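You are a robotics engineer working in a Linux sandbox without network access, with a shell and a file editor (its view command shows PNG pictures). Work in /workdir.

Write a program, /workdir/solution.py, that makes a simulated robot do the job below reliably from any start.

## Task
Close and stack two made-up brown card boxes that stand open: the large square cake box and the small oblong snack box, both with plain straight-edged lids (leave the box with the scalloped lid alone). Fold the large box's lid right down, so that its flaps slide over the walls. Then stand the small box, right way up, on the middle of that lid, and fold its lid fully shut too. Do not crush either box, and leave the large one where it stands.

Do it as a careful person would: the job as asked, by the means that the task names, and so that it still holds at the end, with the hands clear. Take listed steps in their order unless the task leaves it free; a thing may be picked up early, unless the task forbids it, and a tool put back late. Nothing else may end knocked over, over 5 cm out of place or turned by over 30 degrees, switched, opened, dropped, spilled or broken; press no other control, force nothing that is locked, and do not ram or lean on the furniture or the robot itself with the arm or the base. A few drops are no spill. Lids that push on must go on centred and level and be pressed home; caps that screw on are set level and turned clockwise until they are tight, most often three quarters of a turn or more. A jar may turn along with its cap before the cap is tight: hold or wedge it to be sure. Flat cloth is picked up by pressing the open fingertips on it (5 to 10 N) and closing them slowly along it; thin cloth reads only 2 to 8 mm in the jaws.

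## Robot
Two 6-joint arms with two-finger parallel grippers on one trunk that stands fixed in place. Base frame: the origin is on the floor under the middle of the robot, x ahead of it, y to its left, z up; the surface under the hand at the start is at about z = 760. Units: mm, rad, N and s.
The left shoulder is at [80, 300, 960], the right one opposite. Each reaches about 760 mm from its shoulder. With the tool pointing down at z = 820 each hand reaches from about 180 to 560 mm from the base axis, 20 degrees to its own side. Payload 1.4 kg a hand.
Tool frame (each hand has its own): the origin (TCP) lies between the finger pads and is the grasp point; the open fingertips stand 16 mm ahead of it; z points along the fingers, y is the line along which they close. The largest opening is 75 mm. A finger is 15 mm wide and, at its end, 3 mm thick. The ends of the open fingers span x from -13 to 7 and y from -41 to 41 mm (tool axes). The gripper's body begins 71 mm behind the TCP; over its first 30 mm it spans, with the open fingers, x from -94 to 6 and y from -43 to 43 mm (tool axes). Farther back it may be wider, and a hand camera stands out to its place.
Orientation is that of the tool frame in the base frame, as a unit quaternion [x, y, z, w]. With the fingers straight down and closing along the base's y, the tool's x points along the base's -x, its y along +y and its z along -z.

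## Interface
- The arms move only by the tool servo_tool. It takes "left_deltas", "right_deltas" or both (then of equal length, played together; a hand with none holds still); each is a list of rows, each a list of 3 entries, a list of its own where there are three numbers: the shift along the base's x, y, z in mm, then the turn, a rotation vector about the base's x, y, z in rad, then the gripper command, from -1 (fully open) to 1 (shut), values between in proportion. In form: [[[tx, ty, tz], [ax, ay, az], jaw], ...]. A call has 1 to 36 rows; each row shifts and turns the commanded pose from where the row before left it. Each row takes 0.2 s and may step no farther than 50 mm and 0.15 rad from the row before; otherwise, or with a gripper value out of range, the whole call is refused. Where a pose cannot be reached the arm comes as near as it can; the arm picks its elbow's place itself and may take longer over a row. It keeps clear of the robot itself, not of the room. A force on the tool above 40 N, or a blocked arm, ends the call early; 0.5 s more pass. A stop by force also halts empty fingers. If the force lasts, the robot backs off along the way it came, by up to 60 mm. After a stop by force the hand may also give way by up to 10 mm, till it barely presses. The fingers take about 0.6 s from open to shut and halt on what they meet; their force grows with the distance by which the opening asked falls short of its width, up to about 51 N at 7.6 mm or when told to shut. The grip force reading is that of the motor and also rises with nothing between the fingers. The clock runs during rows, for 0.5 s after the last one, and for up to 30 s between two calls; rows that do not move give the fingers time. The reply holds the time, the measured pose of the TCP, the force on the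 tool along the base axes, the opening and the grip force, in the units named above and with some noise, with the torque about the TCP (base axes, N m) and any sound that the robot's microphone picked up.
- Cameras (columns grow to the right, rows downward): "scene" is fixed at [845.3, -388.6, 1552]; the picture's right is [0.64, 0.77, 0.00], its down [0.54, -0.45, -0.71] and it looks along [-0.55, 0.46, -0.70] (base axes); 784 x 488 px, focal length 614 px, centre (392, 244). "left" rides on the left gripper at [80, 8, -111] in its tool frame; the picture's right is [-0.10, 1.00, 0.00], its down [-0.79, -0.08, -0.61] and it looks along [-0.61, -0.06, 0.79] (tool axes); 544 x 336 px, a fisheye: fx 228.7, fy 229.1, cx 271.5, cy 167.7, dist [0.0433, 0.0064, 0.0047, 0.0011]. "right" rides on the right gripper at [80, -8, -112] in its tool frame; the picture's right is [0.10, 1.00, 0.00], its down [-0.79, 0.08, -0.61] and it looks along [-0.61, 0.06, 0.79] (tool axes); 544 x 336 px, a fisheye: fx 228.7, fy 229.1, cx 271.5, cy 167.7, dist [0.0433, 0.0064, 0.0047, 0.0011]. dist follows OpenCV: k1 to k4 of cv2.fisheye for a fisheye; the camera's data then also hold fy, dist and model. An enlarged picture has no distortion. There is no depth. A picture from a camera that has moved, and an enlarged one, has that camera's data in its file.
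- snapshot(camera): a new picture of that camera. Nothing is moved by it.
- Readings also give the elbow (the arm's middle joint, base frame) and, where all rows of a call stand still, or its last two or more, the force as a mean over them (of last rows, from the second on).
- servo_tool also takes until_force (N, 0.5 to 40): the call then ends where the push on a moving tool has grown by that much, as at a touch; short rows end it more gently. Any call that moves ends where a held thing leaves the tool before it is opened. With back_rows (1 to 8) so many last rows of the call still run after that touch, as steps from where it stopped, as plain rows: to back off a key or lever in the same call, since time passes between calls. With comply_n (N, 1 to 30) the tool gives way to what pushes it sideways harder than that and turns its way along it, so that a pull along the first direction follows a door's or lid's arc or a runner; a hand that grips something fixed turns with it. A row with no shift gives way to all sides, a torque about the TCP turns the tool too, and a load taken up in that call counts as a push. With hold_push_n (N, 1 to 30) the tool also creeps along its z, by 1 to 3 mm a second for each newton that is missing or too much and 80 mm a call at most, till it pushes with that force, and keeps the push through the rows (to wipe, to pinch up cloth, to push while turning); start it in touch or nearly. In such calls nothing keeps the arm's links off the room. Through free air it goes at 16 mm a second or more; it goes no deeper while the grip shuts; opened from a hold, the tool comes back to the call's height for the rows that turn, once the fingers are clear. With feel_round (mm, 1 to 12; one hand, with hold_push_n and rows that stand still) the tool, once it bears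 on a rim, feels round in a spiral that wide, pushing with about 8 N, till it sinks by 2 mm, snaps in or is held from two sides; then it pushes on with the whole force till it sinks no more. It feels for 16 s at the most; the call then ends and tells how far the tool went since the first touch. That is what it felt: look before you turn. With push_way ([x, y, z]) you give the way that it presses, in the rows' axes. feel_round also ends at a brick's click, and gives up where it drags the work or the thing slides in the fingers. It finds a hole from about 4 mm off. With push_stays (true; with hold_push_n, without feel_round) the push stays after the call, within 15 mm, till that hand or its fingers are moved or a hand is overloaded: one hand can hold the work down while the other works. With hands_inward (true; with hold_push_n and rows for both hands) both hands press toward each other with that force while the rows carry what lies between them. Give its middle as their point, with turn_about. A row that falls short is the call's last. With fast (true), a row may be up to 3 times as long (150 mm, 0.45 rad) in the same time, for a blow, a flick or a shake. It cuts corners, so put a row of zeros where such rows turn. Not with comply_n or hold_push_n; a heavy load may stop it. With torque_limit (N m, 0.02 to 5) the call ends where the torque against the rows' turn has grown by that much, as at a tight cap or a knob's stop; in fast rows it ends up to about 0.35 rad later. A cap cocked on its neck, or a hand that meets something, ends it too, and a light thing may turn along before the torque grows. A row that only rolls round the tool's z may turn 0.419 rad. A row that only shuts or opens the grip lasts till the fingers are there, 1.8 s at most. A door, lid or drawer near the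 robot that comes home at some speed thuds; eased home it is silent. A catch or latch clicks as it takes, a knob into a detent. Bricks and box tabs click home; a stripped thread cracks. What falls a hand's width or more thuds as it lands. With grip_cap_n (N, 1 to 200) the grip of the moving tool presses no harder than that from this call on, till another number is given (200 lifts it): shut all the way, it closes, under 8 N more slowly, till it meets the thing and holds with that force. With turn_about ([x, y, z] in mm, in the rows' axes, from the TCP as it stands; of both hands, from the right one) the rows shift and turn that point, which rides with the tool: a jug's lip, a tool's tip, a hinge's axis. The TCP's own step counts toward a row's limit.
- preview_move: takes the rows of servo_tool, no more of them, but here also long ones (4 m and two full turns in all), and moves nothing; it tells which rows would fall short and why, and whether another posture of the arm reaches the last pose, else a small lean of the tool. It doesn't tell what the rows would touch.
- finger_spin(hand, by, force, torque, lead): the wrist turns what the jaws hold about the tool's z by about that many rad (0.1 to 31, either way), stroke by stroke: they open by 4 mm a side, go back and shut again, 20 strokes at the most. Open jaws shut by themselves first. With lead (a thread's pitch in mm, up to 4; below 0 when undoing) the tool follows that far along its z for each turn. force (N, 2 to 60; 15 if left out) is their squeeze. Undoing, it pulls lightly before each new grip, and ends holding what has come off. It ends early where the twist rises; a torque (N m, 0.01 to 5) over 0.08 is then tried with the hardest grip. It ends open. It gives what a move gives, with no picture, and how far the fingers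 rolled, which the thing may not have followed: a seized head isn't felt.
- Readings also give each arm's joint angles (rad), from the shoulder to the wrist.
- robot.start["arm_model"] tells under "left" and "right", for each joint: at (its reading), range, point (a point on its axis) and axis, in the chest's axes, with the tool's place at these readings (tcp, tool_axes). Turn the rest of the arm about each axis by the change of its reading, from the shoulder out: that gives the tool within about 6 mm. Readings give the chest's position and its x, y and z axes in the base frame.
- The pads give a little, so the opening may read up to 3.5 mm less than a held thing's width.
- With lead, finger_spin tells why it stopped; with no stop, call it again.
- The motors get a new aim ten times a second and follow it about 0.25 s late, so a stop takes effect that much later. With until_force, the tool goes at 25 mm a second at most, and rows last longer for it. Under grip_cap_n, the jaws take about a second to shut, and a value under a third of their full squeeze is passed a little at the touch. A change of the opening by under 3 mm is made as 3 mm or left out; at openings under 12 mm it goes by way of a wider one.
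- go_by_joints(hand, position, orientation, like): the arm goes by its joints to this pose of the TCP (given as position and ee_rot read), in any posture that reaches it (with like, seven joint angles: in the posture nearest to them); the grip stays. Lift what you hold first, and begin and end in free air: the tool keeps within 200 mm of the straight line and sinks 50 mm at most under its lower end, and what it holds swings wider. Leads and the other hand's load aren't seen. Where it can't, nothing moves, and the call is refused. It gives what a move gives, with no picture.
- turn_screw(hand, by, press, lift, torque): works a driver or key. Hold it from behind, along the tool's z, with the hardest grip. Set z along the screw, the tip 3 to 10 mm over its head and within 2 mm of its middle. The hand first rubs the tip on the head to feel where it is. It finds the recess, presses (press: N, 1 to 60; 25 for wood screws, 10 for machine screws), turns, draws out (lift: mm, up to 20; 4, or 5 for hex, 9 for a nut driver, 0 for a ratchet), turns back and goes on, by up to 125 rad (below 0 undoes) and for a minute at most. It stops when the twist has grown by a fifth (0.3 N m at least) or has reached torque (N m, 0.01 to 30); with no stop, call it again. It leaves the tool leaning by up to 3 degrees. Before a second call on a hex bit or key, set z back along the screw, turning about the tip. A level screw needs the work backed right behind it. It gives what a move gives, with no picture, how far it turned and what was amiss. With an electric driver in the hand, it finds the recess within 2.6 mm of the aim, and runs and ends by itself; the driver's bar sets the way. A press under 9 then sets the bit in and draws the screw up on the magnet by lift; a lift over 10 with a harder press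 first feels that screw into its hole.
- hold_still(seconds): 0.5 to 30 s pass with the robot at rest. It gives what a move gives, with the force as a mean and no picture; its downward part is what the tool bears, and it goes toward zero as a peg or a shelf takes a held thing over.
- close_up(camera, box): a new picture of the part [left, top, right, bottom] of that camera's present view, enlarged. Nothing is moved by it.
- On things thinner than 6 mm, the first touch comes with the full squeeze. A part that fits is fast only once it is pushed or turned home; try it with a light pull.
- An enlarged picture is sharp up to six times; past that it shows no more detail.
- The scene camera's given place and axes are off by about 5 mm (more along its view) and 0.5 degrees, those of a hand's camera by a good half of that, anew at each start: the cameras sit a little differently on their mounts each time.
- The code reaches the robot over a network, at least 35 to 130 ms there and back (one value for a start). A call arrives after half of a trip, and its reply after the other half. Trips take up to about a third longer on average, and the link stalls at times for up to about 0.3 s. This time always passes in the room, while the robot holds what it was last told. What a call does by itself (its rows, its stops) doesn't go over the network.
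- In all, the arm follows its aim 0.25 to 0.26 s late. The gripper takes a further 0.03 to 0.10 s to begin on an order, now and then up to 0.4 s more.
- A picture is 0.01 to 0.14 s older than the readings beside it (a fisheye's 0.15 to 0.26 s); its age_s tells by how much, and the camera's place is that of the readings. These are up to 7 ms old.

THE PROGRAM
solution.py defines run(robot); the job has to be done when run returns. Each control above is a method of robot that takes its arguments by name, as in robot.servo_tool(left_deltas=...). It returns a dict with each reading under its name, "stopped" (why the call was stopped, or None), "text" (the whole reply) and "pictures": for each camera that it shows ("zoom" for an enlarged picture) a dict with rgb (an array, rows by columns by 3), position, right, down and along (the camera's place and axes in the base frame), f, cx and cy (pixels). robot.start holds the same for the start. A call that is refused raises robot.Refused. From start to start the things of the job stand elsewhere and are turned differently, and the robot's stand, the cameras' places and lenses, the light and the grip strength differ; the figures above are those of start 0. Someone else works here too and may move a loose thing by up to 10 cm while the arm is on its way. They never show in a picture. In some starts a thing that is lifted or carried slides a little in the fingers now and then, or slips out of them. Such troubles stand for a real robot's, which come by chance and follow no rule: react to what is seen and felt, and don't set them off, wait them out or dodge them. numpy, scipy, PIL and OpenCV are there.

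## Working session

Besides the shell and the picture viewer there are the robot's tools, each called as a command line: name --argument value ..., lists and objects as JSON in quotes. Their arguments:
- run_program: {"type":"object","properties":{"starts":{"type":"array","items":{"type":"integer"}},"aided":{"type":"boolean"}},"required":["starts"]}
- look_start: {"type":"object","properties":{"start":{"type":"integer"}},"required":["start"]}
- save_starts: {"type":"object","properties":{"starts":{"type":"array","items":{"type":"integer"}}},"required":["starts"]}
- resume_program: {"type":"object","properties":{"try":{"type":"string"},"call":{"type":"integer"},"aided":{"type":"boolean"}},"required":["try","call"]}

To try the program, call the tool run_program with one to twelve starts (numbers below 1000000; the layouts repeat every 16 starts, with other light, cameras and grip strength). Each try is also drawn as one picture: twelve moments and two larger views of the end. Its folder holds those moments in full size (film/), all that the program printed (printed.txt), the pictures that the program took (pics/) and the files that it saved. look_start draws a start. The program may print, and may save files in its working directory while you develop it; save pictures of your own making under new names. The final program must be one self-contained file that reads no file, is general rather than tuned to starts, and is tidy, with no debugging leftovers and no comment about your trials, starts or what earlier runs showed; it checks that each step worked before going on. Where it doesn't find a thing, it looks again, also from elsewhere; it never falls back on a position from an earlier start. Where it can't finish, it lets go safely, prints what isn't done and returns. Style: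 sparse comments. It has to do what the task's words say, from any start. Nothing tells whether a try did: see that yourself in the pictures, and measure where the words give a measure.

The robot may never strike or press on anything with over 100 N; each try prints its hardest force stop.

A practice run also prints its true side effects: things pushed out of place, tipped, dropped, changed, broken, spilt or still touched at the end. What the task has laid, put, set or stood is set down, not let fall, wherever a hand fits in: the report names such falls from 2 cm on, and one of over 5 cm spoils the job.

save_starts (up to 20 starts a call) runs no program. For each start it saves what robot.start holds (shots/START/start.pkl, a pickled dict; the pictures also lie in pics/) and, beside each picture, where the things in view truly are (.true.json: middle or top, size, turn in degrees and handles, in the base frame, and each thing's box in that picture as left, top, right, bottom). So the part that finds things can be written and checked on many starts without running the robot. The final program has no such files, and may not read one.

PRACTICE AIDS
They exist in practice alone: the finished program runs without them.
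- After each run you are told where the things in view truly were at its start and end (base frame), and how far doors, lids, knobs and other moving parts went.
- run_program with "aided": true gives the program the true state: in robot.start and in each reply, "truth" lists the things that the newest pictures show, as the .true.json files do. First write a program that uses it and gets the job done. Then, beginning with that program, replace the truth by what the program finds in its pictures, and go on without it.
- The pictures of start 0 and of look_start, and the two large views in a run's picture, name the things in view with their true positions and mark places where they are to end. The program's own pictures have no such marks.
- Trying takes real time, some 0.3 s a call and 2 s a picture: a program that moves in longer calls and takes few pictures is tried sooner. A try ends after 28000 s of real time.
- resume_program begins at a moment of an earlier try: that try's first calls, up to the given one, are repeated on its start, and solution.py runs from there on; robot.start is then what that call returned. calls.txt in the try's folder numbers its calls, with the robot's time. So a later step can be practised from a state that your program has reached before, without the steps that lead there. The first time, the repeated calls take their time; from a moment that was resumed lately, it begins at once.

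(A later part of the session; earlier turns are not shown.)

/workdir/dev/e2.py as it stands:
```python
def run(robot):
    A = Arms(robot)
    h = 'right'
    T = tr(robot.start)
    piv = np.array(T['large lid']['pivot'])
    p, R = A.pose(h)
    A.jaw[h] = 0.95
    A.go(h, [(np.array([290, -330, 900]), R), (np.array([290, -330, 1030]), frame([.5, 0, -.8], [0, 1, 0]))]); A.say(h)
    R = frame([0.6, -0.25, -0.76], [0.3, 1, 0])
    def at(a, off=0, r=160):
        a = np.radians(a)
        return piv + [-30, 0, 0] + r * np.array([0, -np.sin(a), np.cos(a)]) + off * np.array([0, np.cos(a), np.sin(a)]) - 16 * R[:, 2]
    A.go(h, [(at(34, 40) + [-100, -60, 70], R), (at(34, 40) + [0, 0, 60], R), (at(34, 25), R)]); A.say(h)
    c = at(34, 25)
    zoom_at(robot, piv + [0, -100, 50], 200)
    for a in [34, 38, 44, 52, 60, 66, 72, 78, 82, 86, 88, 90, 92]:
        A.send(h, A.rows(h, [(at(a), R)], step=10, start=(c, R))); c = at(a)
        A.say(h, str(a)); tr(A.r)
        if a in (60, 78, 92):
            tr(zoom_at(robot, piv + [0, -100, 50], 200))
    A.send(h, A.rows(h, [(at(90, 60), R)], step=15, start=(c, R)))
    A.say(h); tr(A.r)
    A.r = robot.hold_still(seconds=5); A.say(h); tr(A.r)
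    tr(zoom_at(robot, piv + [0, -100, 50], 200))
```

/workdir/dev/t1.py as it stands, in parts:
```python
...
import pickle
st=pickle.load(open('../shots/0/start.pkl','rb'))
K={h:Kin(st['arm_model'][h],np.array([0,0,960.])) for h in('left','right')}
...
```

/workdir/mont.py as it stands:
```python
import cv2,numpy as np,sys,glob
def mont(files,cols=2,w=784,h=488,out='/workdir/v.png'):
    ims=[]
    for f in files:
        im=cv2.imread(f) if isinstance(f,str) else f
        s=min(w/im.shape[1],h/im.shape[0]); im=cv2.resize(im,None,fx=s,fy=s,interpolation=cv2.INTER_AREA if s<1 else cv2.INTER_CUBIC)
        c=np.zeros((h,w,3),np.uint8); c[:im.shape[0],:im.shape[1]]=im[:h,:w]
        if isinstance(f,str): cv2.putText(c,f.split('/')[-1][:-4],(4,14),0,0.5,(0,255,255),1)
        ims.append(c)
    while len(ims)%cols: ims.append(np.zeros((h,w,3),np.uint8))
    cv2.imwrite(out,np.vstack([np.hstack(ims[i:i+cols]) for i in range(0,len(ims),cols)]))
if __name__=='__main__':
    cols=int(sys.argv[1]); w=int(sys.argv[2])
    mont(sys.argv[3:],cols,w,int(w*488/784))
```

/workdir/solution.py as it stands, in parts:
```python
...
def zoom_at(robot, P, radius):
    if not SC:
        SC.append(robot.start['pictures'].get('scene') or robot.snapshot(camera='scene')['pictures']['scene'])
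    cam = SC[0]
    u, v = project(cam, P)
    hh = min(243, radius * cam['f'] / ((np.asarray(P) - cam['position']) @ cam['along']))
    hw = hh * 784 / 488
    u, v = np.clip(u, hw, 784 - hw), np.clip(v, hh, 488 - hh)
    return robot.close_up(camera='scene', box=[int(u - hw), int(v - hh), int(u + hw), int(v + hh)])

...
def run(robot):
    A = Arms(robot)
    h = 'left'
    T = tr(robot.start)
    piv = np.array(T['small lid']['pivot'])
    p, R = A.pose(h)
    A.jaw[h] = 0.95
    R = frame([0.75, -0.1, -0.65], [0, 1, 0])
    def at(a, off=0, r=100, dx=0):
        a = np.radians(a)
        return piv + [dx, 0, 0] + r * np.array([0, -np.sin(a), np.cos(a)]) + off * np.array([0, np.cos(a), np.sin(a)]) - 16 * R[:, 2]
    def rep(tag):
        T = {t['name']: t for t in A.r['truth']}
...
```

View /workdir/v.png

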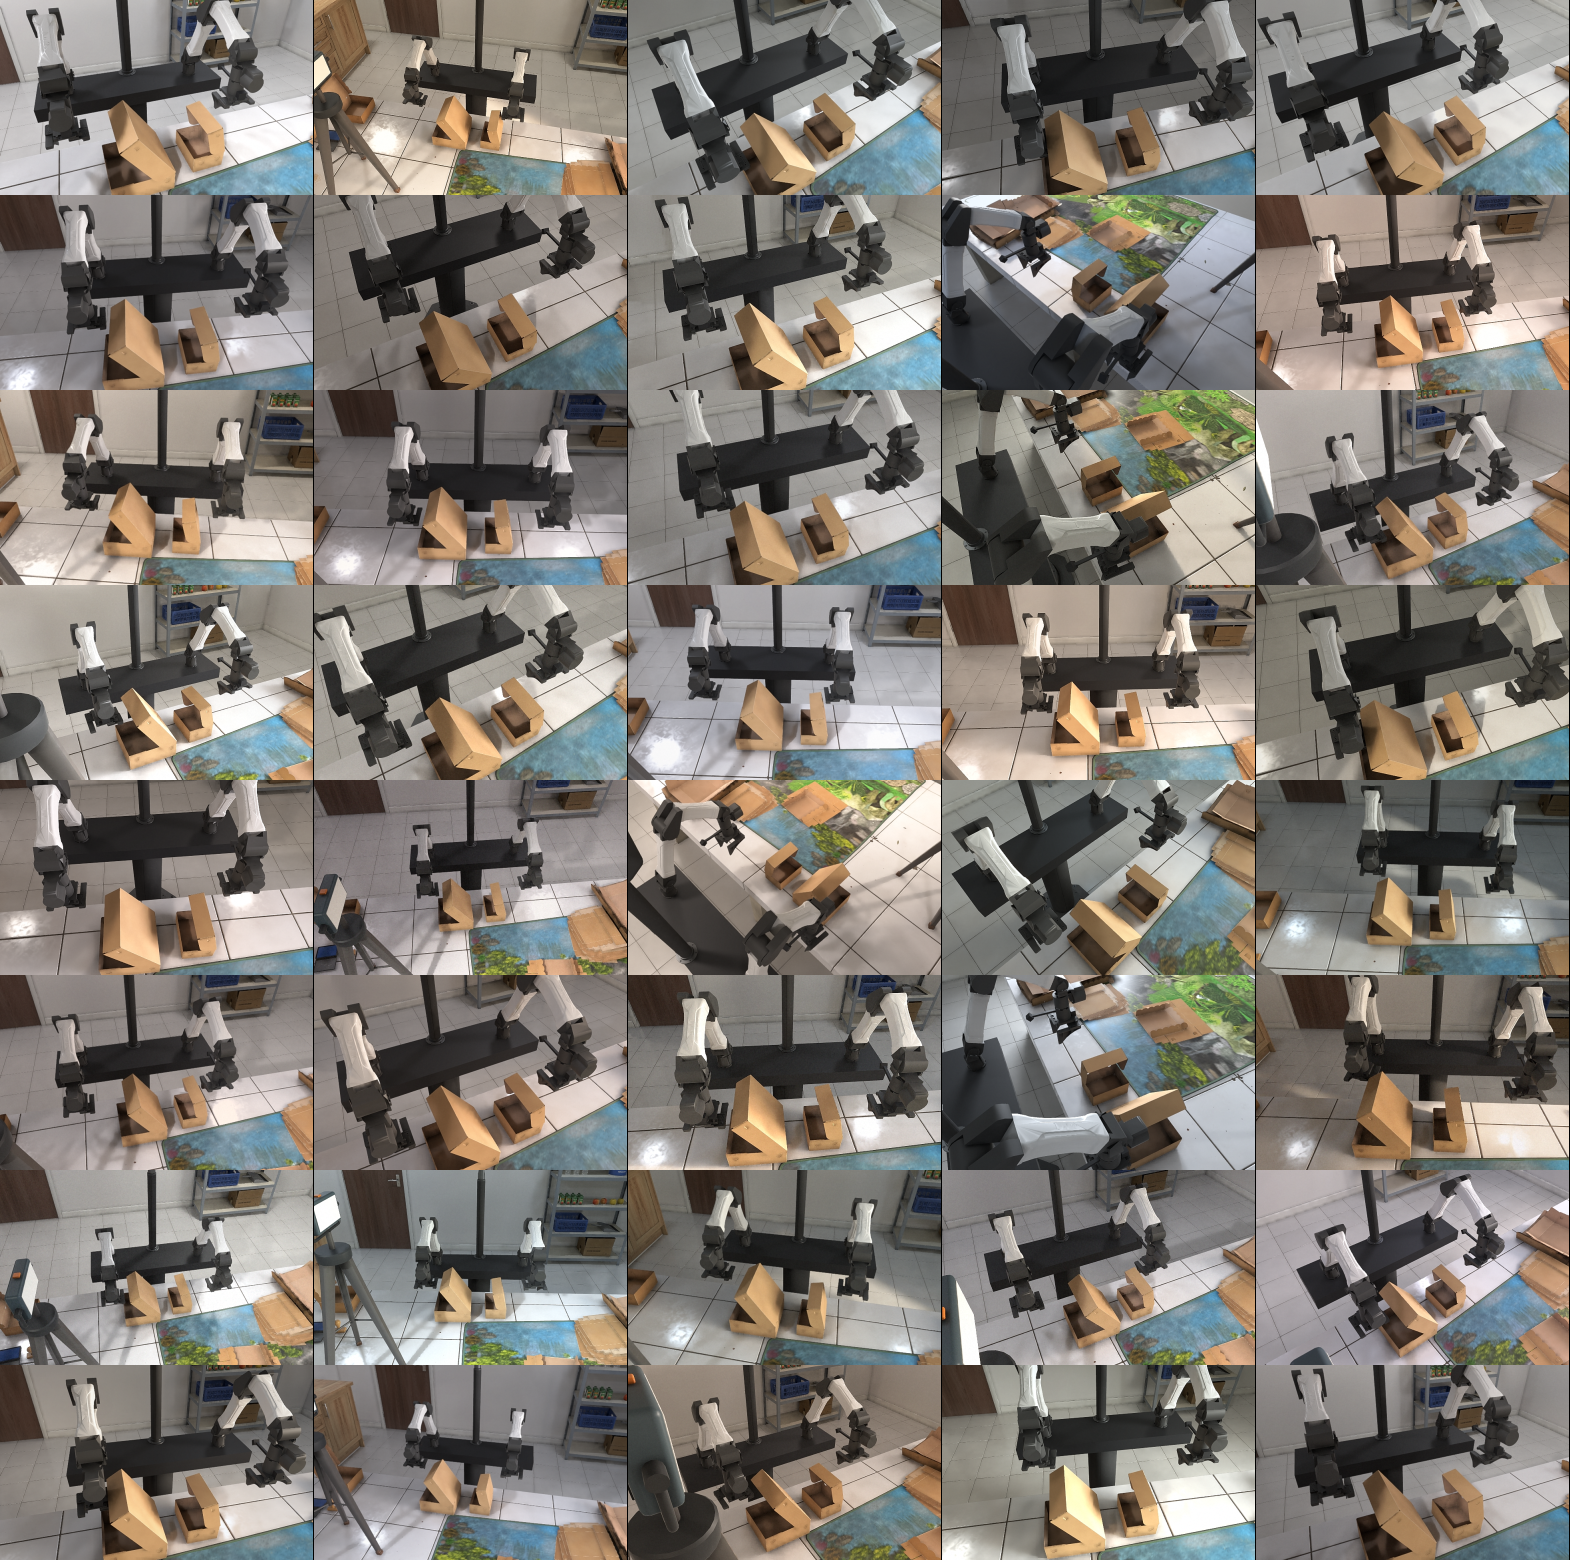

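```bash
cd /workdir/dev; cat > p0_head.py <<'E'
"""Shut the large cake box, stand the small snack box on its lid, and shut that one too."""
import itertools
from dataclasses import dataclass, replace

import cv2
import numpy as np
from scipy.spatial.transform import Rotation

TABLE = 760.0
X, Y, Z = np.eye(3)
DEG = np.pi / 180
FINGERTIP = 16.0


class Trouble(Exception):
    pass


# ---------------------------------------------------------------- geometry

def unit(v):
    v = np.asarray(v, float)
    return v / np.linalg.norm(v, axis=-1, keepdims=True)


def rot(v):
    return cv2.Rodrigues(np.asarray(v, float))[0]


def rotvec(R):
    return Rotation.from_matrix(R).as_rotvec()


def frame(z, y):
    z = unit(z)
    y = unit(y - (y @ z) * z)
    return np.column_stack([np.cross(y, z), y, z])


def line(a, b, gap):
    a, b = np.asarray(a, float), np.asarray(b, float)
    return np.linspace(a, b, max(2, int(np.linalg.norm(b - a) / gap) + 2))


def block_faces(lo, hi, gap=12):
    axes = [line([a], [b], gap)[:, 0] for a, b in zip(lo, hi)]
    grid = np.stack(np.meshgrid(*axes), -1).reshape(-1, 3)
    return grid[((grid == lo) | (grid == hi)).any(1)]


@dataclass(frozen=True)
class Size:
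    name: str
    half_x: float
    half_y: float
    rim: float
    hinge: float
    lid_half_x: float
    lid_length: float
    skirt: float


LARGE = Size('large', 98.0, 99.5, 73.5, 76.0, 101.0, 200.0, 63.0)
SMALL = Size('small', 79.3, 57.3, 65.5, 68.0, 82.0, 115.5, 54.0)


@dataclass(frozen=True)
class Box:
    """Origin in the middle of the bottom, x along the hinge, y toward it; lid 0 upright, 90 degrees shut."""
    size: Size
    p: np.ndarray
    R: np.ndarray
    lid: float

    def at(self, v):
        return self.p + np.asarray(v, float) @ self.R.T

    def lid_axes(self):
        """Along the hinge, out of the lid's outer face, away from the hinge."""
        return self.R @ rot(self.lid * X)

    def on_lid(self, v):
        return self.at([0, self.size.half_y, self.size.hinge]) + np.asarray(v, float) @ self.lid_axes().T

    def moved(self, R, p):
        return replace(self, p=R @ self.p + p, R=R @ self.R)

    @property
    def yaw(self):
        return np.arctan2(self.R[1, 0], self.R[0, 0])

    @property
    def tilt(self):
        return np.arccos(np.clip(self.R[2, 2], -1, 1))

    def slabs(self):
        """The panels as (middle, axes, half sizes): bottom, front, back, sides, then the lid's."""
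        s, L = self.size, self.lid_axes()
        a, b, h = s.half_x, s.half_y, s.rim / 2
        c, l, d = s.lid_half_x, s.lid_length / 2, s.skirt / 2
        base = [([0, 0, 0], [a, b, 0]), ([0, -b, h], [a, 0, h]), ([0, b, h], [a, 0, h]),
                ([-a, 0, h], [0, b, h]), ([a, 0, h], [0, b, h])]
        lid = [([0, 0, l], [c, 0, l]), ([0, -d, 2 * l], [c, d, 0]), ([-c, -d, l], [0, d, l]), ([c, -d, l], [0, d, l])]
        return [(self.at(m), self.R, e) for m, e in base] + [(self.on_lid(m), L, e) for m, e in lid]


def gap(points, slabs):
    best = np.inf
    for middle, axes, half in slabs:
        out = np.maximum(np.abs((points - middle) @ axes) - half, 0)
        best = min(best, (out * out).sum(1).min())
    return np.sqrt(best)


def finger_points(width):
    z = np.linspace(FINGERTIP, -66, 11)
    back = np.interp(-z, [-16, 0, 30, 53, 66], [-9, -19, -46, -79, -94])
    thick = np.interp(-z, [-16, 0, 20, 40, 66], [3, 6, 12, 19, 26])
    one = np.vstack([line([7, width / 2 + t, h], [b, width / 2 + t, h], 11)
                     for h, b, k in zip(z, back, thick) for t in (0, k)])
    return np.vstack([one, one * [1, -1, 1]])


HAND_BODY = np.vstack([block_faces([-94, -44, -92], [6, 44, -71]), block_faces([-72, -28, -190], [-16, 28, -92], 20),
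                       block_faces([68, -20, -127], [98, 20, -95], 15), line([-16, 0, -111], [70, 0, -111], 10)])
ROOM = [(np.array([800, 0, TABLE - 500]), np.eye(3), [2000, 2000, 500])]
TRUNK = [(np.array([20, 0, 850]), np.eye(3), [110, 450, 50]), (np.array([0, 0, 1200]), np.eye(3), [50, 50, 400])]
E
cat > p1_arm.py <<'E'


# ---------------------------------------------------------------- arms

class Arm:
    JOINTS = [0, 1, 3, 4, 5, 6]

    def __init__(self, robot, side):
        self.robot, self.side = robot, side
        self.out = 1 if side == 'left' else -1
        model, chest = robot.start['arm_model'][side], np.array(robot.start['chest position'])
        self.q0 = np.array(model['at'])[self.JOINTS]
        self.lo, self.hi = np.array(model['range'])[self.JOINTS].T
        self.points = np.array(model['point'])[self.JOINTS] + chest
        self.axes = unit(np.array(model['axis'])[self.JOINTS])
        self.tcp = np.array(model['tcp']) + chest
        self.tool = Rotation.from_matrix(np.array(model['tool_axes']).T).as_matrix()
        self.read(robot.start)
        self.aim = self.p, self.R
        self.opening = self.width

    def read(self, reply):
        self.p = np.array(reply[self.side + '_position'])
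        self.R = Rotation.from_quat(reply[self.side + '_ee_rot']).as_matrix()
        self.q = np.array(reply[self.side + '_joint angles'])[self.JOINTS]
        self.width = reply[self.side + '_width']
        self.force = np.array(reply[self.side + '_contact_force'])

    def chain(self, q):
        R, t = np.eye(3), np.zeros(3)
        points, axes = np.empty((6, 3)), np.empty((6, 3))
        for i, (p, a, d) in enumerate(zip(self.points, self.axes, q - self.q0)):
            points[i], axes[i] = R @ p + t, R @ a
            R = R @ rot(a * d)
            t = points[i] - R @ p
        return R @ self.tcp + t, R @ self.tool, points, axes

    def solve(self, p, R, q=None):
        """Joint angles for a pose, or None where it is out of reach."""
        q, last = self.q0 if q is None else q, np.inf
        for step in range(30):
            here, now, points, axes = self.chain(q)
            miss = np.r_[p - here, 200 * cv2.Rodrigues(R @ now.T)[0][:, 0]]
            size = np.linalg.norm(miss)
            if size < 0.5:
                return q
            if step > 6 and size > 0.97 * last:
                break
            J = np.vstack([np.cross(axes, here - points).T, 200 * axes.T])
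            dq = np.linalg.solve(J.T @ J + 100 * np.eye(6), J.T @ miss)
            q, last = np.clip(q + dq / max(1, np.abs(dq).max() / 0.5), self.lo, self.hi), size
        return None

    def spare(self, q):
        """How far the joints are from their ends, and the elbow from being stretched."""
        return min(np.minimum(q - self.lo, self.hi - q).min(), 0.6 * (q[2] - 0.4))

    def follow(self, poses):
        qs = []
        for p, R in poses:
            q = self.solve(p, R, qs[-1] if qs else None)
            if q is None:
                return None
            qs.append(q)
        return qs

    def links(self, q):
        points = self.chain(q)[2]
        return np.vstack([line(points[i], points[i + 1], 30) for i in range(1, 5)])

    def as_slabs(self):
        hand = self.p + self.R @ [0, 0, -70], self.R, [95, 50, 90]
        return [hand] + [(p, np.eye(3), [40, 40, 40]) for p in self.links(self.q)[::2]]

    def room(self, q, slabs, shape):
        p, R = self.chain(q)[:2]
        return min(gap(p + shape @ R.T, slabs), gap(self.links(q)[6:], slabs) - 48)

    def shape(self, width=None):
        return np.vstack([finger_points(self.opening if width is None else width), HAND_BODY])

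    def play(self, rows, **options):
        jaw = float(np.clip(1 - self.opening / 37.5, -1, 1))
        rows = [[list(map(float, shift)), list(map(float, turn)), jaw] for shift, turn in rows]
        for i in range(0, len(rows), 36):
            reply = self.robot.servo_tool(**{self.side + '_deltas': rows[i:i + 36]}, **options)
            self.read(reply)
            if reply.get('heard') or reply['stopped']: print('   !!', reply['t'], reply.get('heard'), reply['stopped'])  # DEV
            if reply['stopped']:
                self.aim = self.p, self.R
                return False
        return True

    def move(self, poses, step=30.0, **options):
        rows = []
        for p, R in poses:
            shift, turn = p - self.aim[0], rotvec(R @ self.aim[1].T)
            n = int(max(np.linalg.norm(shift) / step, np.linalg.norm(turn) / min(0.13, step / 150))) + 1
            rows += [(shift / n, turn / n)] * n
            self.aim = p, R
        return self.play(rows, **options)

    def shift(self, by, step=30.0):
        return self.move([(self.aim[0] + by, self.aim[1])], step)

    def settle(self, p, R, close=2.5, tries=3):
        """The soft joints come to rest off their aim: aim off until the readings agree."""
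        for _ in range(tries):
            shift, turn = p - self.p, rotvec(R @ self.R.T)
            if np.linalg.norm(shift) < close and np.linalg.norm(turn) < 0.03:
                break
            shift /= max(1, np.linalg.norm(shift) / 12)
            turn /= max(1, np.linalg.norm(turn) / 0.05)
            self.move([(self.aim[0] + shift, rot(0.7 * turn) @ self.aim[1])], 8)

    def set_jaws(self, opening, **options):
        self.opening = opening
        return self.play([(0 * X, 0 * X)] * 4, **options)

    def travel(self, q, slabs):
        """Go to joint angles q through free air, by way of other postures where the direct way is blocked."""
        shape, slabs = self.shape()[::2], slabs + ROOM + TRUNK
        ends = [self.q, q]
        need = min(35, *(self.room(e, slabs, shape) - 4 for e in ends))

        def stepped(e):
            p, R = self.chain(e)[:2]
            ways = [60 * Z, 120 * Z, 200 * Z, -80 * R[:, 2], 100 * Z - 80 * R[:, 2], 100 * Z - 120 * X, -150 * X,
                    160 * Z - 160 * X, 80 * self.out * Y]
            return [v for v in (self.solve(p + w, R, e) for w in ways) if v is not None]

        known = {}

        def free(a, b):
            key = a.tobytes() + b.tobytes()
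            if key not in known:
                known[key] = all(self.room(v, slabs, shape) >= need for v in line(a, b, 0.07))
            return known[key]

        routes = [ends]
        if not free(*ends):
            first, last = stepped(self.q), stepped(q)
            high = [np.array([(self.q[0] + q[0]) / 2, lean, 1.3, 0.7, 1.57, 0]) for lean in (-0.3, 0.1)]
            routes = [[self.q, *via, q] for via in itertools.chain(
                zip(first + last + high), itertools.product(first, last), itertools.product(first, high, last))]
            routes.sort(key=lambda r: np.linalg.norm(np.diff(r, axis=0), axis=1).sum())
        for route in routes:
            legs = list(zip(route, route[1:]))
            if all(free(a, b) for a, b in legs):
                self.aim = self.p, self.R
                if not self.move([self.chain(v)[:2] for a, b in legs for v in line(a, b, 0.075)[1:]], 45):
                    raise Trouble('the %s arm met something on its way' % self.side)
                return
        raise Trouble('no free way for the %s arm' % self.side)
E
cat > p3_plan.py <<'E'


# ---------------------------------------------------------------- planning

def best_first(options, evaluate):
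    """The best of (bound, option) pairs, where evaluate gives a score of at most the bound."""
    best = None
    for bound, option in sorted(options, key=lambda o: -o[0]):
        if best and best[0] >= bound:
            break
        result = evaluate(bound, option)
        if result and (not best or result[0] > best[0]):
            best = result
    return best and best[1]


def push_pose(box, R, angle, above=0.0):
    """The fingertips on the lid's outer face, with the lid at this angle."""
    tip = replace(box, lid=angle).on_lid([0, above, 0.76 * box.size.lid_length])
    return tip - FINGERTIP * R[:, 2], R


def plan_fold(arms, box, others):
    """An arm and a tool attitude with which only the fingertips touch the lid, all the way down."""
    shape = arms[0].shape(2)
    shape = shape[shape[:, 2] < -25][::2]
    stages = [(box.lid, 35)] + [(a, 0) for a in np.linspace(box.lid, 90 * DEG, 4)] + [(90 * DEG, -20)]
    slabs = [replace(box, lid=a).slabs()[5:] + others + ROOM for a, _ in stages]
    options = []
    for dip, heading, roll in itertools.product((30, 40, 50, 60, 70), range(-180, 180, 15), (-60, -30, 0, 30, 60)):
        z = rot(heading * DEG * Z) @ rot(dip * DEG * Y) @ X
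        facing = -z @ box.lid_axes()[:, 1]
        if facing < 0.35 or z[0] < -0.3:
            continue
        R = frame(z, np.cross(Z, z)) @ rot(roll * DEG * Z)
        poses = [push_pose(box, R, *s) for s in stages]
        clear = min(gap(p + shape @ R.T, s) for (p, _), s in zip(poses[:-1], slabs))
        if clear > 6:
            options += [(min(clear, 22) + 15 * min(facing, -z[2]) - abs(roll) / 30, (arm, R, poses)) for arm in arms]

    def evaluate(bound, option):
        arm, R, poses = option
        qs = arm.follow(poses)
        spare = qs and min(map(arm.spare, qs))
        if not qs or spare < 0.05 or min(gap(arm.links(q), s) for q, s in zip(qs, slabs)) < 70:
            return None
        return bound - 60 * max(0, 0.25 - spare), (arm, R, qs[0])

    return best_first(options, evaluate)


@dataclass(frozen=True)
class Grasp:
    """A pinch on the front wall from above. The hand leans away from the lid while it goes in or out."""
    along: float
    depth: float
    pitch: float
    lean: float
    opening: float = 34.0

    def pose(self, box, back=0.0, leaning=False):
        R = rot(leaning * self.lean * X) @ frame(rot(-self.pitch * Y) @ -Z, Y if self.pitch >= 0 else -Y)
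        return box.at(np.array([self.along, -box.size.half_y, box.size.rim - self.depth]) - back * R[:, 2]), box.R @ R

    @property
    def standoff(self):
        return FINGERTIP + (self.depth + 35) / np.cos(self.pitch)

    def way_in(self, box):
        return [self.pose(box, back, True) for back in np.linspace(self.standoff, 0, 4)] + [self.pose(box)]


def plan_carry(arms, box, goals, others):
    """An arm, a grasp and one of the (cost, box) goals such that the box can be taken and set down there."""
    options = []
    for along, depth, pitch, lean in itertools.product((0, -25, 25), (30, 20), (25, 35, 45, 55, 62), (14, 22)):
        grasp = Grasp(along, depth, pitch * DEG, lean * DEG)
        shape = arms[0].shape(grasp.opening)
        own = box.slabs()
        clear = min(gap(p + shape @ R.T, own[2:] + others + ROOM) for p, R in grasp.way_in(box)[:-1])
        p, R = grasp.pose(box)
        clear = min(clear, gap(p + shape @ R.T, own[2:5] + others + ROOM))
        if clear > 5:
            score = min(clear, 16) - abs(along) / 10 - abs(pitch - 42) / 8 + depth / 4 - lean / 8
            options += [(score - cost, (arm, grasp, goal)) for arm in arms for cost, goal in goals]

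    def evaluate(bound, option):
        arm, grasp, goal = option
        height = max(box.p[2], goal.p[2]) + 25
        raised = [replace(b, p=np.r_[b.p[:2], height]) for b in (box, goal)]
        poses = [grasp.pose(box, grasp.standoff, True), grasp.pose(box), grasp.pose(raised[0]), grasp.pose(raised[1]),
                 grasp.pose(goal), grasp.pose(goal, grasp.standoff, True)]
        qs = arm.follow(poses)
        spare = qs and min(map(arm.spare, qs))
        if not qs or spare < 0.04:
            return None
        return bound - 50 * max(0, 0.2 - spare), option

    return best_first(options, evaluate)
E
cat > t2.py <<'E'
import time,pickle,sys
exec(''.join(open(f).read() for f in ['p0_head.py','p1_arm.py','p3_plan.py']))
np.set_printoptions(precision=2,suppress=True,linewidth=160)
class Rb: start=pickle.load(open('../shots/0/start.pkl','rb'))
arms=[Arm(Rb,'right'),Arm(Rb,'left')]
for x,y in [(500,190),(550,140),(550,40),(400,90),(450,190),(450,40)]:
    L=Box(LARGE,np.array([x+20,y-240,762.]),np.eye(3),34.4*DEG); S=Box(SMALL,np.array([x,y,760.]),np.eye(3),14*DEG)
    t=time.time(); r=plan_fold(arms,L,S.slabs()); print((x,y),'L',r[0].side,r[1][:,2],r[2],round(time.time()-t,1))
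    L=replace(L,lid=90*DEG); G=replace(S,p=L.at([0,0,77]))
    for d in ([0,0],[0,100],[70,70],[-100,0],[0,-50]):
        t=time.time(); r=plan_carry(arms,replace(S,p=S.p+[*d,0]),[(0,G)],L.slabs()); print('   C',d,r and (r[0].side,r[1].along,r[1].depth,round(r[1].pitch/DEG),round(r[1].lean/DEG)),round(time.time()-t,1))
    t=time.time(); r=plan_fold(arms,G,L.slabs()); print('   S',r and (r[0].side,r[1][:,2],r[2]),round(time.time()-t,1))
E
python3 t2.py
```

```text
(500, 190) L left [ 0.32 -0.56 -0.77] [ 0.51  0.69  0.92  0.9   1.24 -0.43] 0.3
   C [0, 0] ('right', 0, 20, 55, 14) 0.2
   C [0, 100] ('left', 0, 20, 55, 14) 0.2
   C [70, 70] ('left', 0, 20, 55, 14) 0.2
   C [-100, 0] ('right', 0, 30, 45, 14) 0.2
   C [0, -50] None 0.1
   S ('left', array([ 0.32, -0.56, -0.77]), array([ 0.5 ,  0.56,  1.09,  0.87,  1.23, -0.96])) 0.2
(550, 140) L left [ 0.66 -0.38 -0.64] [0.59 0.74 0.98 0.55 1.62 0.56] 0.4
   C [0, 0] ('right', 0, 20, 55, 14) 0.2
   C [0, 100] None 0.3
   C [70, 70] None 0.3
   C [-100, 0] ('right', 0, 30, 45, 14) 0.2
   C [0, -50] None 0.1
   S ('left', array([ 0.54, -0.54, -0.64]), array([0.45, 0.7 , 1.02, 0.58, 1.31, 0.82])) 0.4
(550, 40) L right [ 0.56 -0.32 -0.77] [0.4  0.73 0.83 1.1  2.11 0.79] 0.4
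   C [0, 0] ('right', 0, 30, 45, 14) 0.2
   C [0, 100] ('right', 0, 20, 55, 14) 0.2
   C [70, 70] ('right', 0, 20, 55, 14) 0.3
   C [-100, 0] ('right', 0, 30, 45, 14) 0.2
   C [0, -50] None 0.1
   S ('right', array([ 0.66, -0.38, -0.64]), array([ 0.56,  0.85,  0.71,  1.08,  2.32, -0.16])) 0.5
(400, 90) L left [ 0.17 -0.62 -0.77] [ 0.77  0.64  1.01  0.86  1.23 -0.43] 0.3
   C [0, 0] ('right', 0, 30, 45, 14) 0.2
   C [0, 100] ('right', 0, 30, 45, 14) 0.1
   C [70, 70] ('right', 0, 30, 45, 14) 0.1
   C [-100, 0] ('right', 0, 30, 45, 14) 0.1
   C [0, -50] None 0.1
   S ('left', array([ 0.32, -0.56, -0.77]), array([ 0.77,  0.5 ,  1.18,  0.79,  1.39, -0.22])) 0.2
(450, 190) L left [ 0.13 -0.48 -0.87] [ 0.6   0.64  0.95  1.14  1.24 -1.16] 0.3
   C [0, 0] ('right', 0, 30, 45, 14) 0.1
   C [0, 100] ('left', 0, 20, 55, 14) 0.2
   C [70, 70] ('left', 0, 20, 55, 14) 0.2
   C [-100, 0] ('right', 0, 30, 45, 14) 0.1
   C [0, -50] None 0.1
   S ('left', array([ 0.17, -0.62, -0.77]), array([ 0.47,  0.52,  1.11,  1.  ,  1.07, -0.7 ])) 0.2
(450, 40) L right [ 0.45 -0.45 -0.77] [0.52 0.46 1.24 1.22 2.24 1.23] 0.3
   C [0, 0] ('right', 0, 30, 45, 14) 0.2
   C [0, 100] ('right', 0, 30, 45, 14) 0.2
   C [70, 70] ('right', 0, 30, 45, 14) 0.2
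   C [-100, 0] ('right', 0, 30, 45, 14) 0.2
   C [0, -50] None 0.1
   S ('right', array([ 0.54, -0.54, -0.64]), array([0.64, 0.53, 1.14, 1.31, 2.43, 1.35])) 0.4
```

```bash
cd /workdir/dev; cat > aid.py <<'E'

import pickle
LOG = []
def truth_boxes(reply, old=None):
    T = {t['name'].replace('second ', '').replace(' cake box', '').replace(' snack box', ''): t for t in reply.get('truth', [])}
    out = dict(old or {})
    for size in (LARGE, SMALL):
        n = size.name
        if n + ' lid' in T:
            lid = T[n + ' lid']
            if n in T:
                b = Box(size, np.array(T[n]['centre']), rot(T[n]['yaw'] * DEG * Z), lid['now'] * DEG)
            else:
                b = Box(size, np.zeros(3), rot(np.arctan2(lid['axis'][1], lid['axis'][0]) * Z), lid['now'] * DEG)
                b = replace(b, p=np.array(lid['pivot']) - b.on_lid([0, 0, 0]))
            out[n] = b
    return out, T

def project(cam, P):
    d = np.asarray(P, float) - cam['position']
    x, y, z = d @ cam['right'], d @ cam['down'], d @ cam['along']
    return np.stack([cam['cx'] + cam['f'] * x / z, cam['cy'] + cam.get('fy', cam['f']) * y / z], -1)

class Job:
    def __init__(self, robot):
        self.robot = robot
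        self.arms = [Arm(robot, 'right'), Arm(robot, 'left')]
        self.boxes = truth_boxes(robot.start)[0]

    def shot(self, tag, camera='scene', arm=None):
        r = self.robot.snapshot(camera=camera)
        rec = dict(tag=tag, cam=r['pictures'][camera], camera=camera, arms={a.side: (a.p, a.R, a.q, a.width) for a in self.arms})
        self.boxes, T = truth_boxes(r, self.boxes)
        rec['T'] = T
        LOG.append(rec)
        pickle.dump(LOG, open('log.pkl', 'wb'))
        print(tag, camera, ' | '.join('%s %s' % (n, {k: T[n][k] for k in ('centre', 'yaw', 'tilt', 'now') if k in T[n]}) for n in ('large', 'large lid', 'small', 'small lid') if n in T).replace("'", ''))

    def slabs(self, arm, *but):
        return [s for n, b in self.boxes.items() if n not in but for s in b.slabs()] + [s for a in self.arms if a is not arm for s in a.as_slabs()]

    def park(self, arm):
        R = rot(arm.out * 0.5 * Z) @ frame(np.array([0.35, 0, -1]), Y)
        arm.travel(arm.solve(np.array([290, arm.out * 430, 990]), R), self.slabs(arm))

    def fold(self, name):
        box = self.boxes[name]
        arm, R, q = plan_fold(self.arms, box, [s for n, b in self.boxes.items() if n != name for s in b.slabs()])
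        print('fold', name, arm.side, R[:, 2].round(2))
        arm.opening = 2
        arm.travel(q, self.slabs(arm))
        arm.settle(*push_pose(box, R, box.lid, 35), close=4)
        self.shot('prefold_' + name)
        self.shot('prefold_' + name, arm.side)
        box = self.boxes[name]
        arm.move([push_pose(box, R, a) for a in line([box.lid], [82 * DEG], 4 * DEG)[:, 0]], 8)
        stuck = 0
        for k in range(14):
            z = arm.p[2]
            arm.shift(-4 * Z, 1.1)
            print('  ', arm.p, arm.force)
            stuck = stuck + 1 if z - arm.p[2] < 1.6 else 0
            if stuck == 2:
                break
        print('  tip over lid', arm.p[2] + 16 * R[2, 2] - box.p[2] - box.size.hinge)
        arm.shift(15 * Z, 5)
        arm.shift(50 * Z, 15)
        self.boxes[name] = replace(box, lid=90 * DEG)
        self.park(arm)

    def carry(self):
        for k in range(3):
            S, L = self.boxes['small'], self.boxes['large']
            goal = replace(S, p=L.at([0, -1, 76]), R=L.R)
            arm, grasp, goal = plan_carry(self.arms, S, [(0, goal)], L.slabs())
            print(arm.side, grasp)
            arm.opening = grasp.opening
            arm.travel(arm.solve(*grasp.pose(S, grasp.standoff + 30, True)), self.slabs(arm))
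            self.shot('prepick')
            self.shot('prepick', arm.side)
            if np.linalg.norm(self.boxes['small'].p - S.p) < 10:
                break
            print('MOVED', self.boxes['small'].p - S.p)
        S = self.boxes['small']
        way = grasp.way_in(S)
        arm.move(way[:1], 15)
        arm.settle(*way[0])
        self.shot('standoff', arm.side)
        off = arm.aim[0] - arm.p
        arm.move([(p + off, R) for p, R in way[1:-1]], 10)
        arm.settle(*way[-2])
        self.shot('in')
        arm.opening = 22
        arm.move([(arm.aim[0], way[-1][1])], 8)
        arm.set_jaws(0, grip_cap_n=20)
        print('  width', arm.width)
        self.shot('gripped')
        self.shot('gripped', arm.side)
        p0 = arm.p
        arm.shift((goal.p[2] + 25 - S.p[2]) * Z, 12)
        print('  width', arm.width, arm.p - p0)
        self.shot('lifted')
        self.shot('lifted', arm.side)
        p1 = p0 + goal.p - S.p
        arm.move([(p1 + 25 * Z, arm.aim[1])], 18)
        arm.settle(p1 + 25 * Z, arm.R)
        self.shot('over')
        self.shot('over', arm.side)
        arm.shift(-25 * Z, 5)
        arm.settle(p1, arm.R)
        self.shot('down')
        arm.set_jaws(16)
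        arm.opening = 26
        off = arm.aim[0] - grasp.pose(goal)[0]
        arm.move([(p + off, R) for p, R in grasp.way_in(goal)[-2::-1]], 10)
        self.shot('released', arm.side)
        self.park(arm)

def run(robot):
    job = Job(robot)
    for arm in job.arms:
        arm.opening = 2
        arm.shift(np.array([-40, 70 * arm.out, 0]), 20)
    for arm in job.arms:
        job.park(arm)
    job.shot('start')
    job.fold('large')
    job.shot('large_shut')
    job.carry()
    job.shot('placed')
    job.fold('small')
    job.shot('end')
E
cat p0_head.py p1_arm.py p3_plan.py aid.py > ../solution.py
```

```text
(no output)
```

run_program --starts '[12]' --aided true

```text
start 12: the program ran to its end; ended at 130 s after 77 calls; force stops 0; side effects: none; picture: runs/009_start12/film.png
truly, at the start (base frame, mm): second large cake box lid middle [517.0, -156.0, 920.0], turned to 34.4 degrees (shut 90.0, open -30.0); small snack box middle [500.0, 40.0, 760.0], turned 0.0 degrees; top of the cake box stack top [517.0, -154.0, 920.0], turned 0.0 degrees; second small snack box lid middle [500.0, 84.0, 884.0], turned to 14.0 degrees (shut 90.0, open -30.0); second large cake box left front flap middle [424.0, -263.0, 799.0], turned to 89.7 degrees (shut 0.0, open 90.0); second large cake box left lid flap middle [418.0, -228.0, 972.0], turned to 89.3 degrees (shut 0.0, open 90.0); second large cake box left skirt middle [417.0, -182.0, 901.0], turned to 89.3 degrees (shut 0.0, open 90.0); second large cake box left wall middle [422.0, -200.0, 797.0], turned to 89.3 degrees (shut 0.0, open 90.0); second large cake box left back flap middle [424.0, -128.0, 796.0], turned to 89.7 degrees (shut 0.0, open 90.0); second large cake box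 front wall middle [519.0, -299.0, 799.0], turned to 89.3 degrees (shut 0.0, open 90.0); second small snack box left skirt middle [418.0, 57.0, 878.0], turned to 89.3 degrees (shut 0.0, open 90.0); second small snack box back wall middle [500.0, 97.0, 794.0], turned to 89.3 degrees (shut 0.0, open 90.0); second large cake box front skirt middle [516.0, -237.0, 986.0], turned to 89.3 degrees (shut 0.0, open 90.0); second small snack box left back flap middle [423.0, 72.0, 792.0], turned to 89.6 degrees (shut 0.0, open 90.0); second small snack box left lid flap middle [420.0, 49.0, 920.0], turned to 89.3 degrees (shut 0.0, open 90.0); large cake box middle [520.0, -200.0, 762.0], turned 0.0 degrees
truly, at the end (base frame, mm): second large cake box lid middle [522.0, -203.0, 837.0], turned to 89.8 degrees (shut 90.0, open -30.0); small snack box middle [524.0, -202.0, 838.0], turned 0.0 degrees; second small snack box lid middle [524.0, -205.0, 905.0], turned to 90.1 degrees (shut 90.0, open -30.0); second small snack box left lid flap middle [444.0, -247.0, 877.0], turned to 89.3 degrees (shut 0.0, open 90.0); second large cake box left lid flap middle [423.0, -287.0, 804.0], turned to 89.3 degrees (shut 0.0, open 90.0); second small snack box left front flap middle [447.0, -233.0, 871.0], turned to 89.6 degrees (shut 0.0, open 90.0); second small snack box left skirt middle [442.0, -204.0, 877.0], turned to 89.3 degrees (shut 0.0, open 90.0); second small snack box left wall middle [445.0, -203.0, 871.0], turned to 89.4 degrees (shut 0.0, open 90.0); second small snack box front skirt middle [524.0, -262.0, 875.0], turned to 89.3 degrees (shut 0.0, open 90.0); second small snack box front wall middle [524.0, -260.0, 869.0], turned to 89.3 degrees (shut 0.0, open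 90.0); second large cake box left skirt middle [421.0, -203.0, 805.0], turned to 89.3 degrees (shut 0.0, open 90.0); second large cake box front skirt middle [522.0, -302.0, 803.0], turned to 89.3 degrees (shut 0.0, open 90.0); second small snack box left back flap middle [447.0, -171.0, 870.0], turned to 89.6 degrees (shut 0.0, open 90.0); second large cake box left wall middle [424.0, -201.0, 799.0], turned to 89.5 degrees (shut 0.0, open 90.0); first creased box blank right front flap middle [422.0, 713.0, 792.0], turned to 65.6 degrees (shut 0.0, open 90.0); second creased box blank right front flap middle [425.0, 716.0, 793.0], turned to 63.9 degrees (shut 0.0, open 90.0)
truly, parts that move: second large cake box lid turns from 90 (shut) to -30 (open) degrees: 34.4 at the start, 34.4 to 89.8 on the way, 89.8 at the end; second small snack box lid turns from 90 (shut) to -30 (open) degrees: 14 at the start, 10.8 to 90.1 on the way, 90.1 at the end; second large cake box left front flap turns from 0 (shut) to 90 (open) degrees: 89.7 at the start, 89.7 to 89.7 on the way, 89.7 at the end; second large cake box left lid flap turns from 0 (shut) to 90 (open) degrees: 89.3 at the start, 89.3 to 89.3 on the way, 89.3 at the end; second large cake box left skirt turns from 0 (shut) to 90 (open) degrees: 89.3 at the start, 89.3 to 89.3 on the way, 89.3 at the end; second large cake box left wall turns from 0 (shut) to 90 (open) degrees: 89.3 at the start, 89.3 to 89.5 on the way, 89.5 at the end; second large cake box left back flap turns from 0 (shut) to 90 (open) degrees: 89.7 at the start, 89.7 to 89.7 on the way, 89.7 at the end; second large cake box front wall turns from 0 (shut) to 90 (open) degrees: 89.3 at the start, 89.3 to 89.6 on the way, 89.6 at the end
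re: [500.0, 90.0, 885.0], now: 13.4}
  width 0.2 [-2.5 -2.  87.3]
lifted scene large lid {centre: [522.0, -203.0, 837.0], now: 89.7} | small {centre: [496.0, 44.0, 846.0], yaw: 0.0, tilt: 1} | small lid {centre: [498.0, 89.0, 969.0], now: 13.4}
lifted right large lid {centre: [522.0, -203.0, 837.0], now: 89.7} | small {centre: [496.0, 44.0, 846.0], yaw: 0.0, tilt: 1} | small lid {centre: [498.0, 89.0, 969.0], now: 13.4}
over scene large lid {centre: [522.0, -203.0, 837.0], now: 89.7} | small {centre: [524.0, -201.0, 867.0], yaw: 0.0, tilt: 1} | small lid {centre: [525.0, -153.0, 989.0], now: 13.4}
over right large lid {centre: [522.0, -203.0, 837.0], now: 89.7} | small {centre: [524.0, -201.0, 867.0], yaw: 0.0, tilt: 1} | small lid {centre: [525.0, -153.0, 989.0], now: 13.4}
down scene large {centre: [522.0, -200.0, 762.0], yaw: 0.0, tilt: 1} | large lid {centre: [522.0, -203.0, 837.0], now: 89.7} | small {centre: [524.0, -200.0, 840.0], yaw: 0.0, tilt: 1} | small lid {centre: [523.0, -153.0, 963.0], now: 13.4}
released right large lid {centre: [522.0, -203.0, 837.0], now: 89.7} | small {centre: [524.0, -202.0, 838.0], yaw: 0.0, tilt: 1} | small lid {centre: [524.0, -161.0, 962.0], now: 14.1}
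placed scene large lid {centre: [522.0, -203.0, 837.0], now: 89.7} | small {centre: [524.0, -202.0, 838.0], yaw: 0.0, tilt: 1} | small lid {centre: [524.0, -161.0, 962.0], now: 14.1}
fold small right [ 0.54 -0.54 -0.64]
prefold_small scene large lid {centre: [522.0, -203.0, 837.0], now: 89.7} | small {centre: [524.0, -202.0, 838.0], yaw: 0.0, tilt: 1} | small lid {centre: [524.0, -161.0, 962.0], now: 14.1}
prefold_small right large lid {centre: [522.0, -203.0, 837.0], now: 89.7} | small {centre: [524.0, -202.0, 838.0], yaw: 0.0, tilt: 1} | small lid {centre: [524.0, -161.0, 962.0], now: 14.1}
   [ 515.5 -224.9  932.5] [2.  2.8 1.4]
   [ 516.5 -224.9  930.4] [2.5 1.2 1.9]
   [ 517.8 -224.2  927.9] [1.2 2.  1.9]
   [ 518.5 -224.1  925.8] [0.4 1.1 2.4]
   [ 518.4 -224.2  923.5] [-0.1  1.1  1.7]
   [ 518.7 -224.   921.1] [-1.2  0.1  3.9]
   [ 518.5 -224.2  917.6] [-0.4  1.2  2.7]
   [ 519.2 -224.   913.2] [ 0.4 -0.2  2.1]
   !! 118.1 thud None
   [ 520.3 -223.7  911. ] [0.  1.3 3.8]
   [ 523.  -222.8  910.3] [0.6 0.7 3.9]
   [ 526.2 -223.   910. ] [0.9 0.3 5. ]
  tip over lid -6.284601754984578
end scene large lid {centre: [522.0, -203.0, 837.0], now: 89.8} | small {centre: [524.0, -202.0, 838.0], yaw: 0.0, tilt: 1} | small lid {centre: [524.0, -205.0, 905.0], now: 90.1}
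```

```bash
cd /workdir; d=$(ls -d runs/* | tail -1); cat $d/printed.txt | cut -c1-250 | sed 's/centre: //g' | head -60; python3 mont.py 4 392 $(ls $d/pics/*.png | grep -v 000_)
```

```text
start scene large lid {[517.0, -156.0, 920.0], now: 34.4} | small {[500.0, 40.0, 760.0], yaw: 0.0, tilt: 0} | small lid {[500.0, 84.0, 884.0], now: 14.0}
fold large right [ 0.45 -0.45 -0.77]
prefold_large scene large lid {[517.0, -156.0, 920.0], now: 34.4} | small {[500.0, 40.0, 760.0], yaw: 0.0, tilt: 0} | small lid {[500.0, 84.0, 884.0], now: 14.0}
prefold_large right large lid {[517.0, -156.0, 920.0], now: 34.4} | small {[500.0, 40.0, 760.0], yaw: 0.0, tilt: 0} | small lid {[500.0, 84.0, 884.0], now: 14.0}
   [ 515.4 -241.3  880.5] [-0.7  1.3  2.3]
   [ 515.3 -241.9  877.4] [-0.3  1.4  2.7]
   [ 515.5 -241.9  873.9] [0.1 0.8 3.2]
   [ 516.  -241.8  868.3] [0.6 0.3 2.3]
   [ 515.9 -241.8  864.6] [-0.5  0.9  3.2]
   [ 516.1 -242.1  861.5] [-0.5  0.4  3.9]
   [ 515.9 -241.8  857.2] [-0.6  1.   2.7]
   [ 515.9 -242.5  853.4] [-0.8  0.4  2.1]
   [ 516.  -241.9  849.2] [-0.4  0.7  2. ]
   [ 515.9 -242.4  845.7] [-1.   1.   2.2]
   [ 516.2 -242.2  844.5] [-1.5 -0.2  3.9]
   [ 517.8 -242.3  844.3] [-0.6 -0.4  6.4]
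  tip over lid -5.956711089903706
large_shut scene large {[522.0, -200.0, 762.0], yaw: 0.0, tilt: 1} | large lid {[522.0, -203.0, 837.0], now: 89.7} | small {[500.0, 40.0, 760.0], yaw: 0.0, tilt: 0} | small lid {[500.0, 84.0, 884.0], now: 14.0}
right Grasp(along=0, depth=30, pitch=0.7853981633974483, lean=0.24434609527920614, opening=34.0)
prepick scene large lid {[522.0, -203.0, 837.0], now: 89.7} | small {[500.0, 40.0, 760.0], yaw: 0.0, tilt: 0} | small lid {[500.0, 84.0, 884.0], now: 14.0}
prepick right large lid {[522.0, -203.0, 837.0], now: 89.7} | small {[500.0, 40.0, 760.0], yaw: 0.0, tilt: 0} | small lid {[500.0, 84.0, 884.0], now: 14.0}
standoff right large lid {[522.0, -203.0, 837.0], now: 89.7} | small {[500.0, 40.0, 760.0], yaw: 0.0, tilt: 0} | small lid {[500.0, 84.0, 884.0], now: 14.0}
in scene large lid {[522.0, -203.0, 837.0], now: 89.7} | small {[500.0, 40.0, 760.0], yaw: 0.0, tilt: 0} | small lid {[500.0, 84.0, 884.0], now: 14.0}
  width 0.2
gripped scene large lid {[522.0, -203.0, 837.0], now: 89.7} | small {[500.0, 46.0, 761.0], yaw: 0.0, tilt: 1} | small lid {[500.0, 90.0, 885.0], now: 13.4}
gripped right large lid {[522.0, -203.0, 837.0], now: 89.7} | small {[500.0, 46.0, 761.0], yaw: 0.0, tilt: 1} | small lid {[500.0, 90.0, 885.0], now: 13.4}
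  width 0.2 [-2.5 -2.  87.3]
lifted scene large lid {[522.0, -203.0, 837.0], now: 89.7} | small {[496.0, 44.0, 846.0], yaw: 0.0, tilt: 1} | small lid {[498.0, 89.0, 969.0], now: 13.4}
lifted right large lid {[522.0, -203.0, 837.0], now: 89.7} | small {[496.0, 44.0, 846.0], yaw: 0.0, tilt: 1} | small lid {[498.0, 89.0, 969.0], now: 13.4}
over scene large lid {[522.0, -203.0, 837.0], now: 89.7} | small {[524.0, -201.0, 867.0], yaw: 0.0, tilt: 1} | small lid {[525.0, -153.0, 989.0], now: 13.4}
over right large lid {[522.0, -203.0, 837.0], now: 89.7} | small {[524.0, -201.0, 867.0], yaw: 0.0, tilt: 1} | small lid {[525.0, -153.0, 989.0], now: 13.4}
down scene large {[522.0, -200.0, 762.0], yaw: 0.0, tilt: 1} | large lid {[522.0, -203.0, 837.0], now: 89.7} | small {[524.0, -200.0, 840.0], yaw: 0.0, tilt: 1} | small lid {[523.0, -153.0, 963.0], now: 13.4}
released right large lid {[522.0, -203.0, 837.0], now: 89.7} | small {[524.0, -202.0, 838.0], yaw: 0.0, tilt: 1} | small lid {[524.0, -161.0, 962.0], now: 14.1}
placed scene large lid {[522.0, -203.0, 837.0], now: 89.7} | small {[524.0, -202.0, 838.0], yaw: 0.0, tilt: 1} | small lid {[524.0, -161.0, 962.0], now: 14.1}
fold small right [ 0.54 -0.54 -0.64]
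prefold_small scene large lid {[522.0, -203.0, 837.0], now: 89.7} | small {[524.0, -202.0, 838.0], yaw: 0.0, tilt: 1} | small lid {[524.0, -161.0, 962.0], now: 14.1}
prefold_small right large lid {[522.0, -203.0, 837.0], now: 89.7} | small {[524.0, -202.0, 838.0], yaw: 0.0, tilt: 1} | small lid {[524.0, -161.0, 962.0], now: 14.1}
   [ 515.5 -224.9  932.5] [2.  2.8 1.4]
   [ 516.5 -224.9  930.4] [2.5 1.2 1.9]
   [ 517.8 -224.2  927.9] [1.2 2.  1.9]
   [ 518.5 -224.1  925.8] [0.4 1.1 2.4]
   [ 518.4 -224.2  923.5] [-0.1  1.1  1.7]
   [ 518.7 -224.   921.1] [-1.2  0.1  3.9]
   [ 518.5 -224.2  917.6] [-0.4  1.2  2.7]
   [ 519.2 -224.   913.2] [ 0.4 -0.2  2.1]
   !! 118.1 thud None
   [ 520.3 -223.7  911. ] [0.  1.3 3.8]
   [ 523.  -222.8  910.3] [0.6 0.7 3.9]
   [ 526.2 -223.   910. ] [0.9 0.3 5. ]
  tip over lid -6.284601754984578
end scene large lid {[522.0, -203.0, 837.0], now: 89.8} | small {[524.0, -202.0, 838.0], yaw: 0.0, tilt: 1} | small lid {[524.0, -205.0, 905.0], now: 90.1}
```

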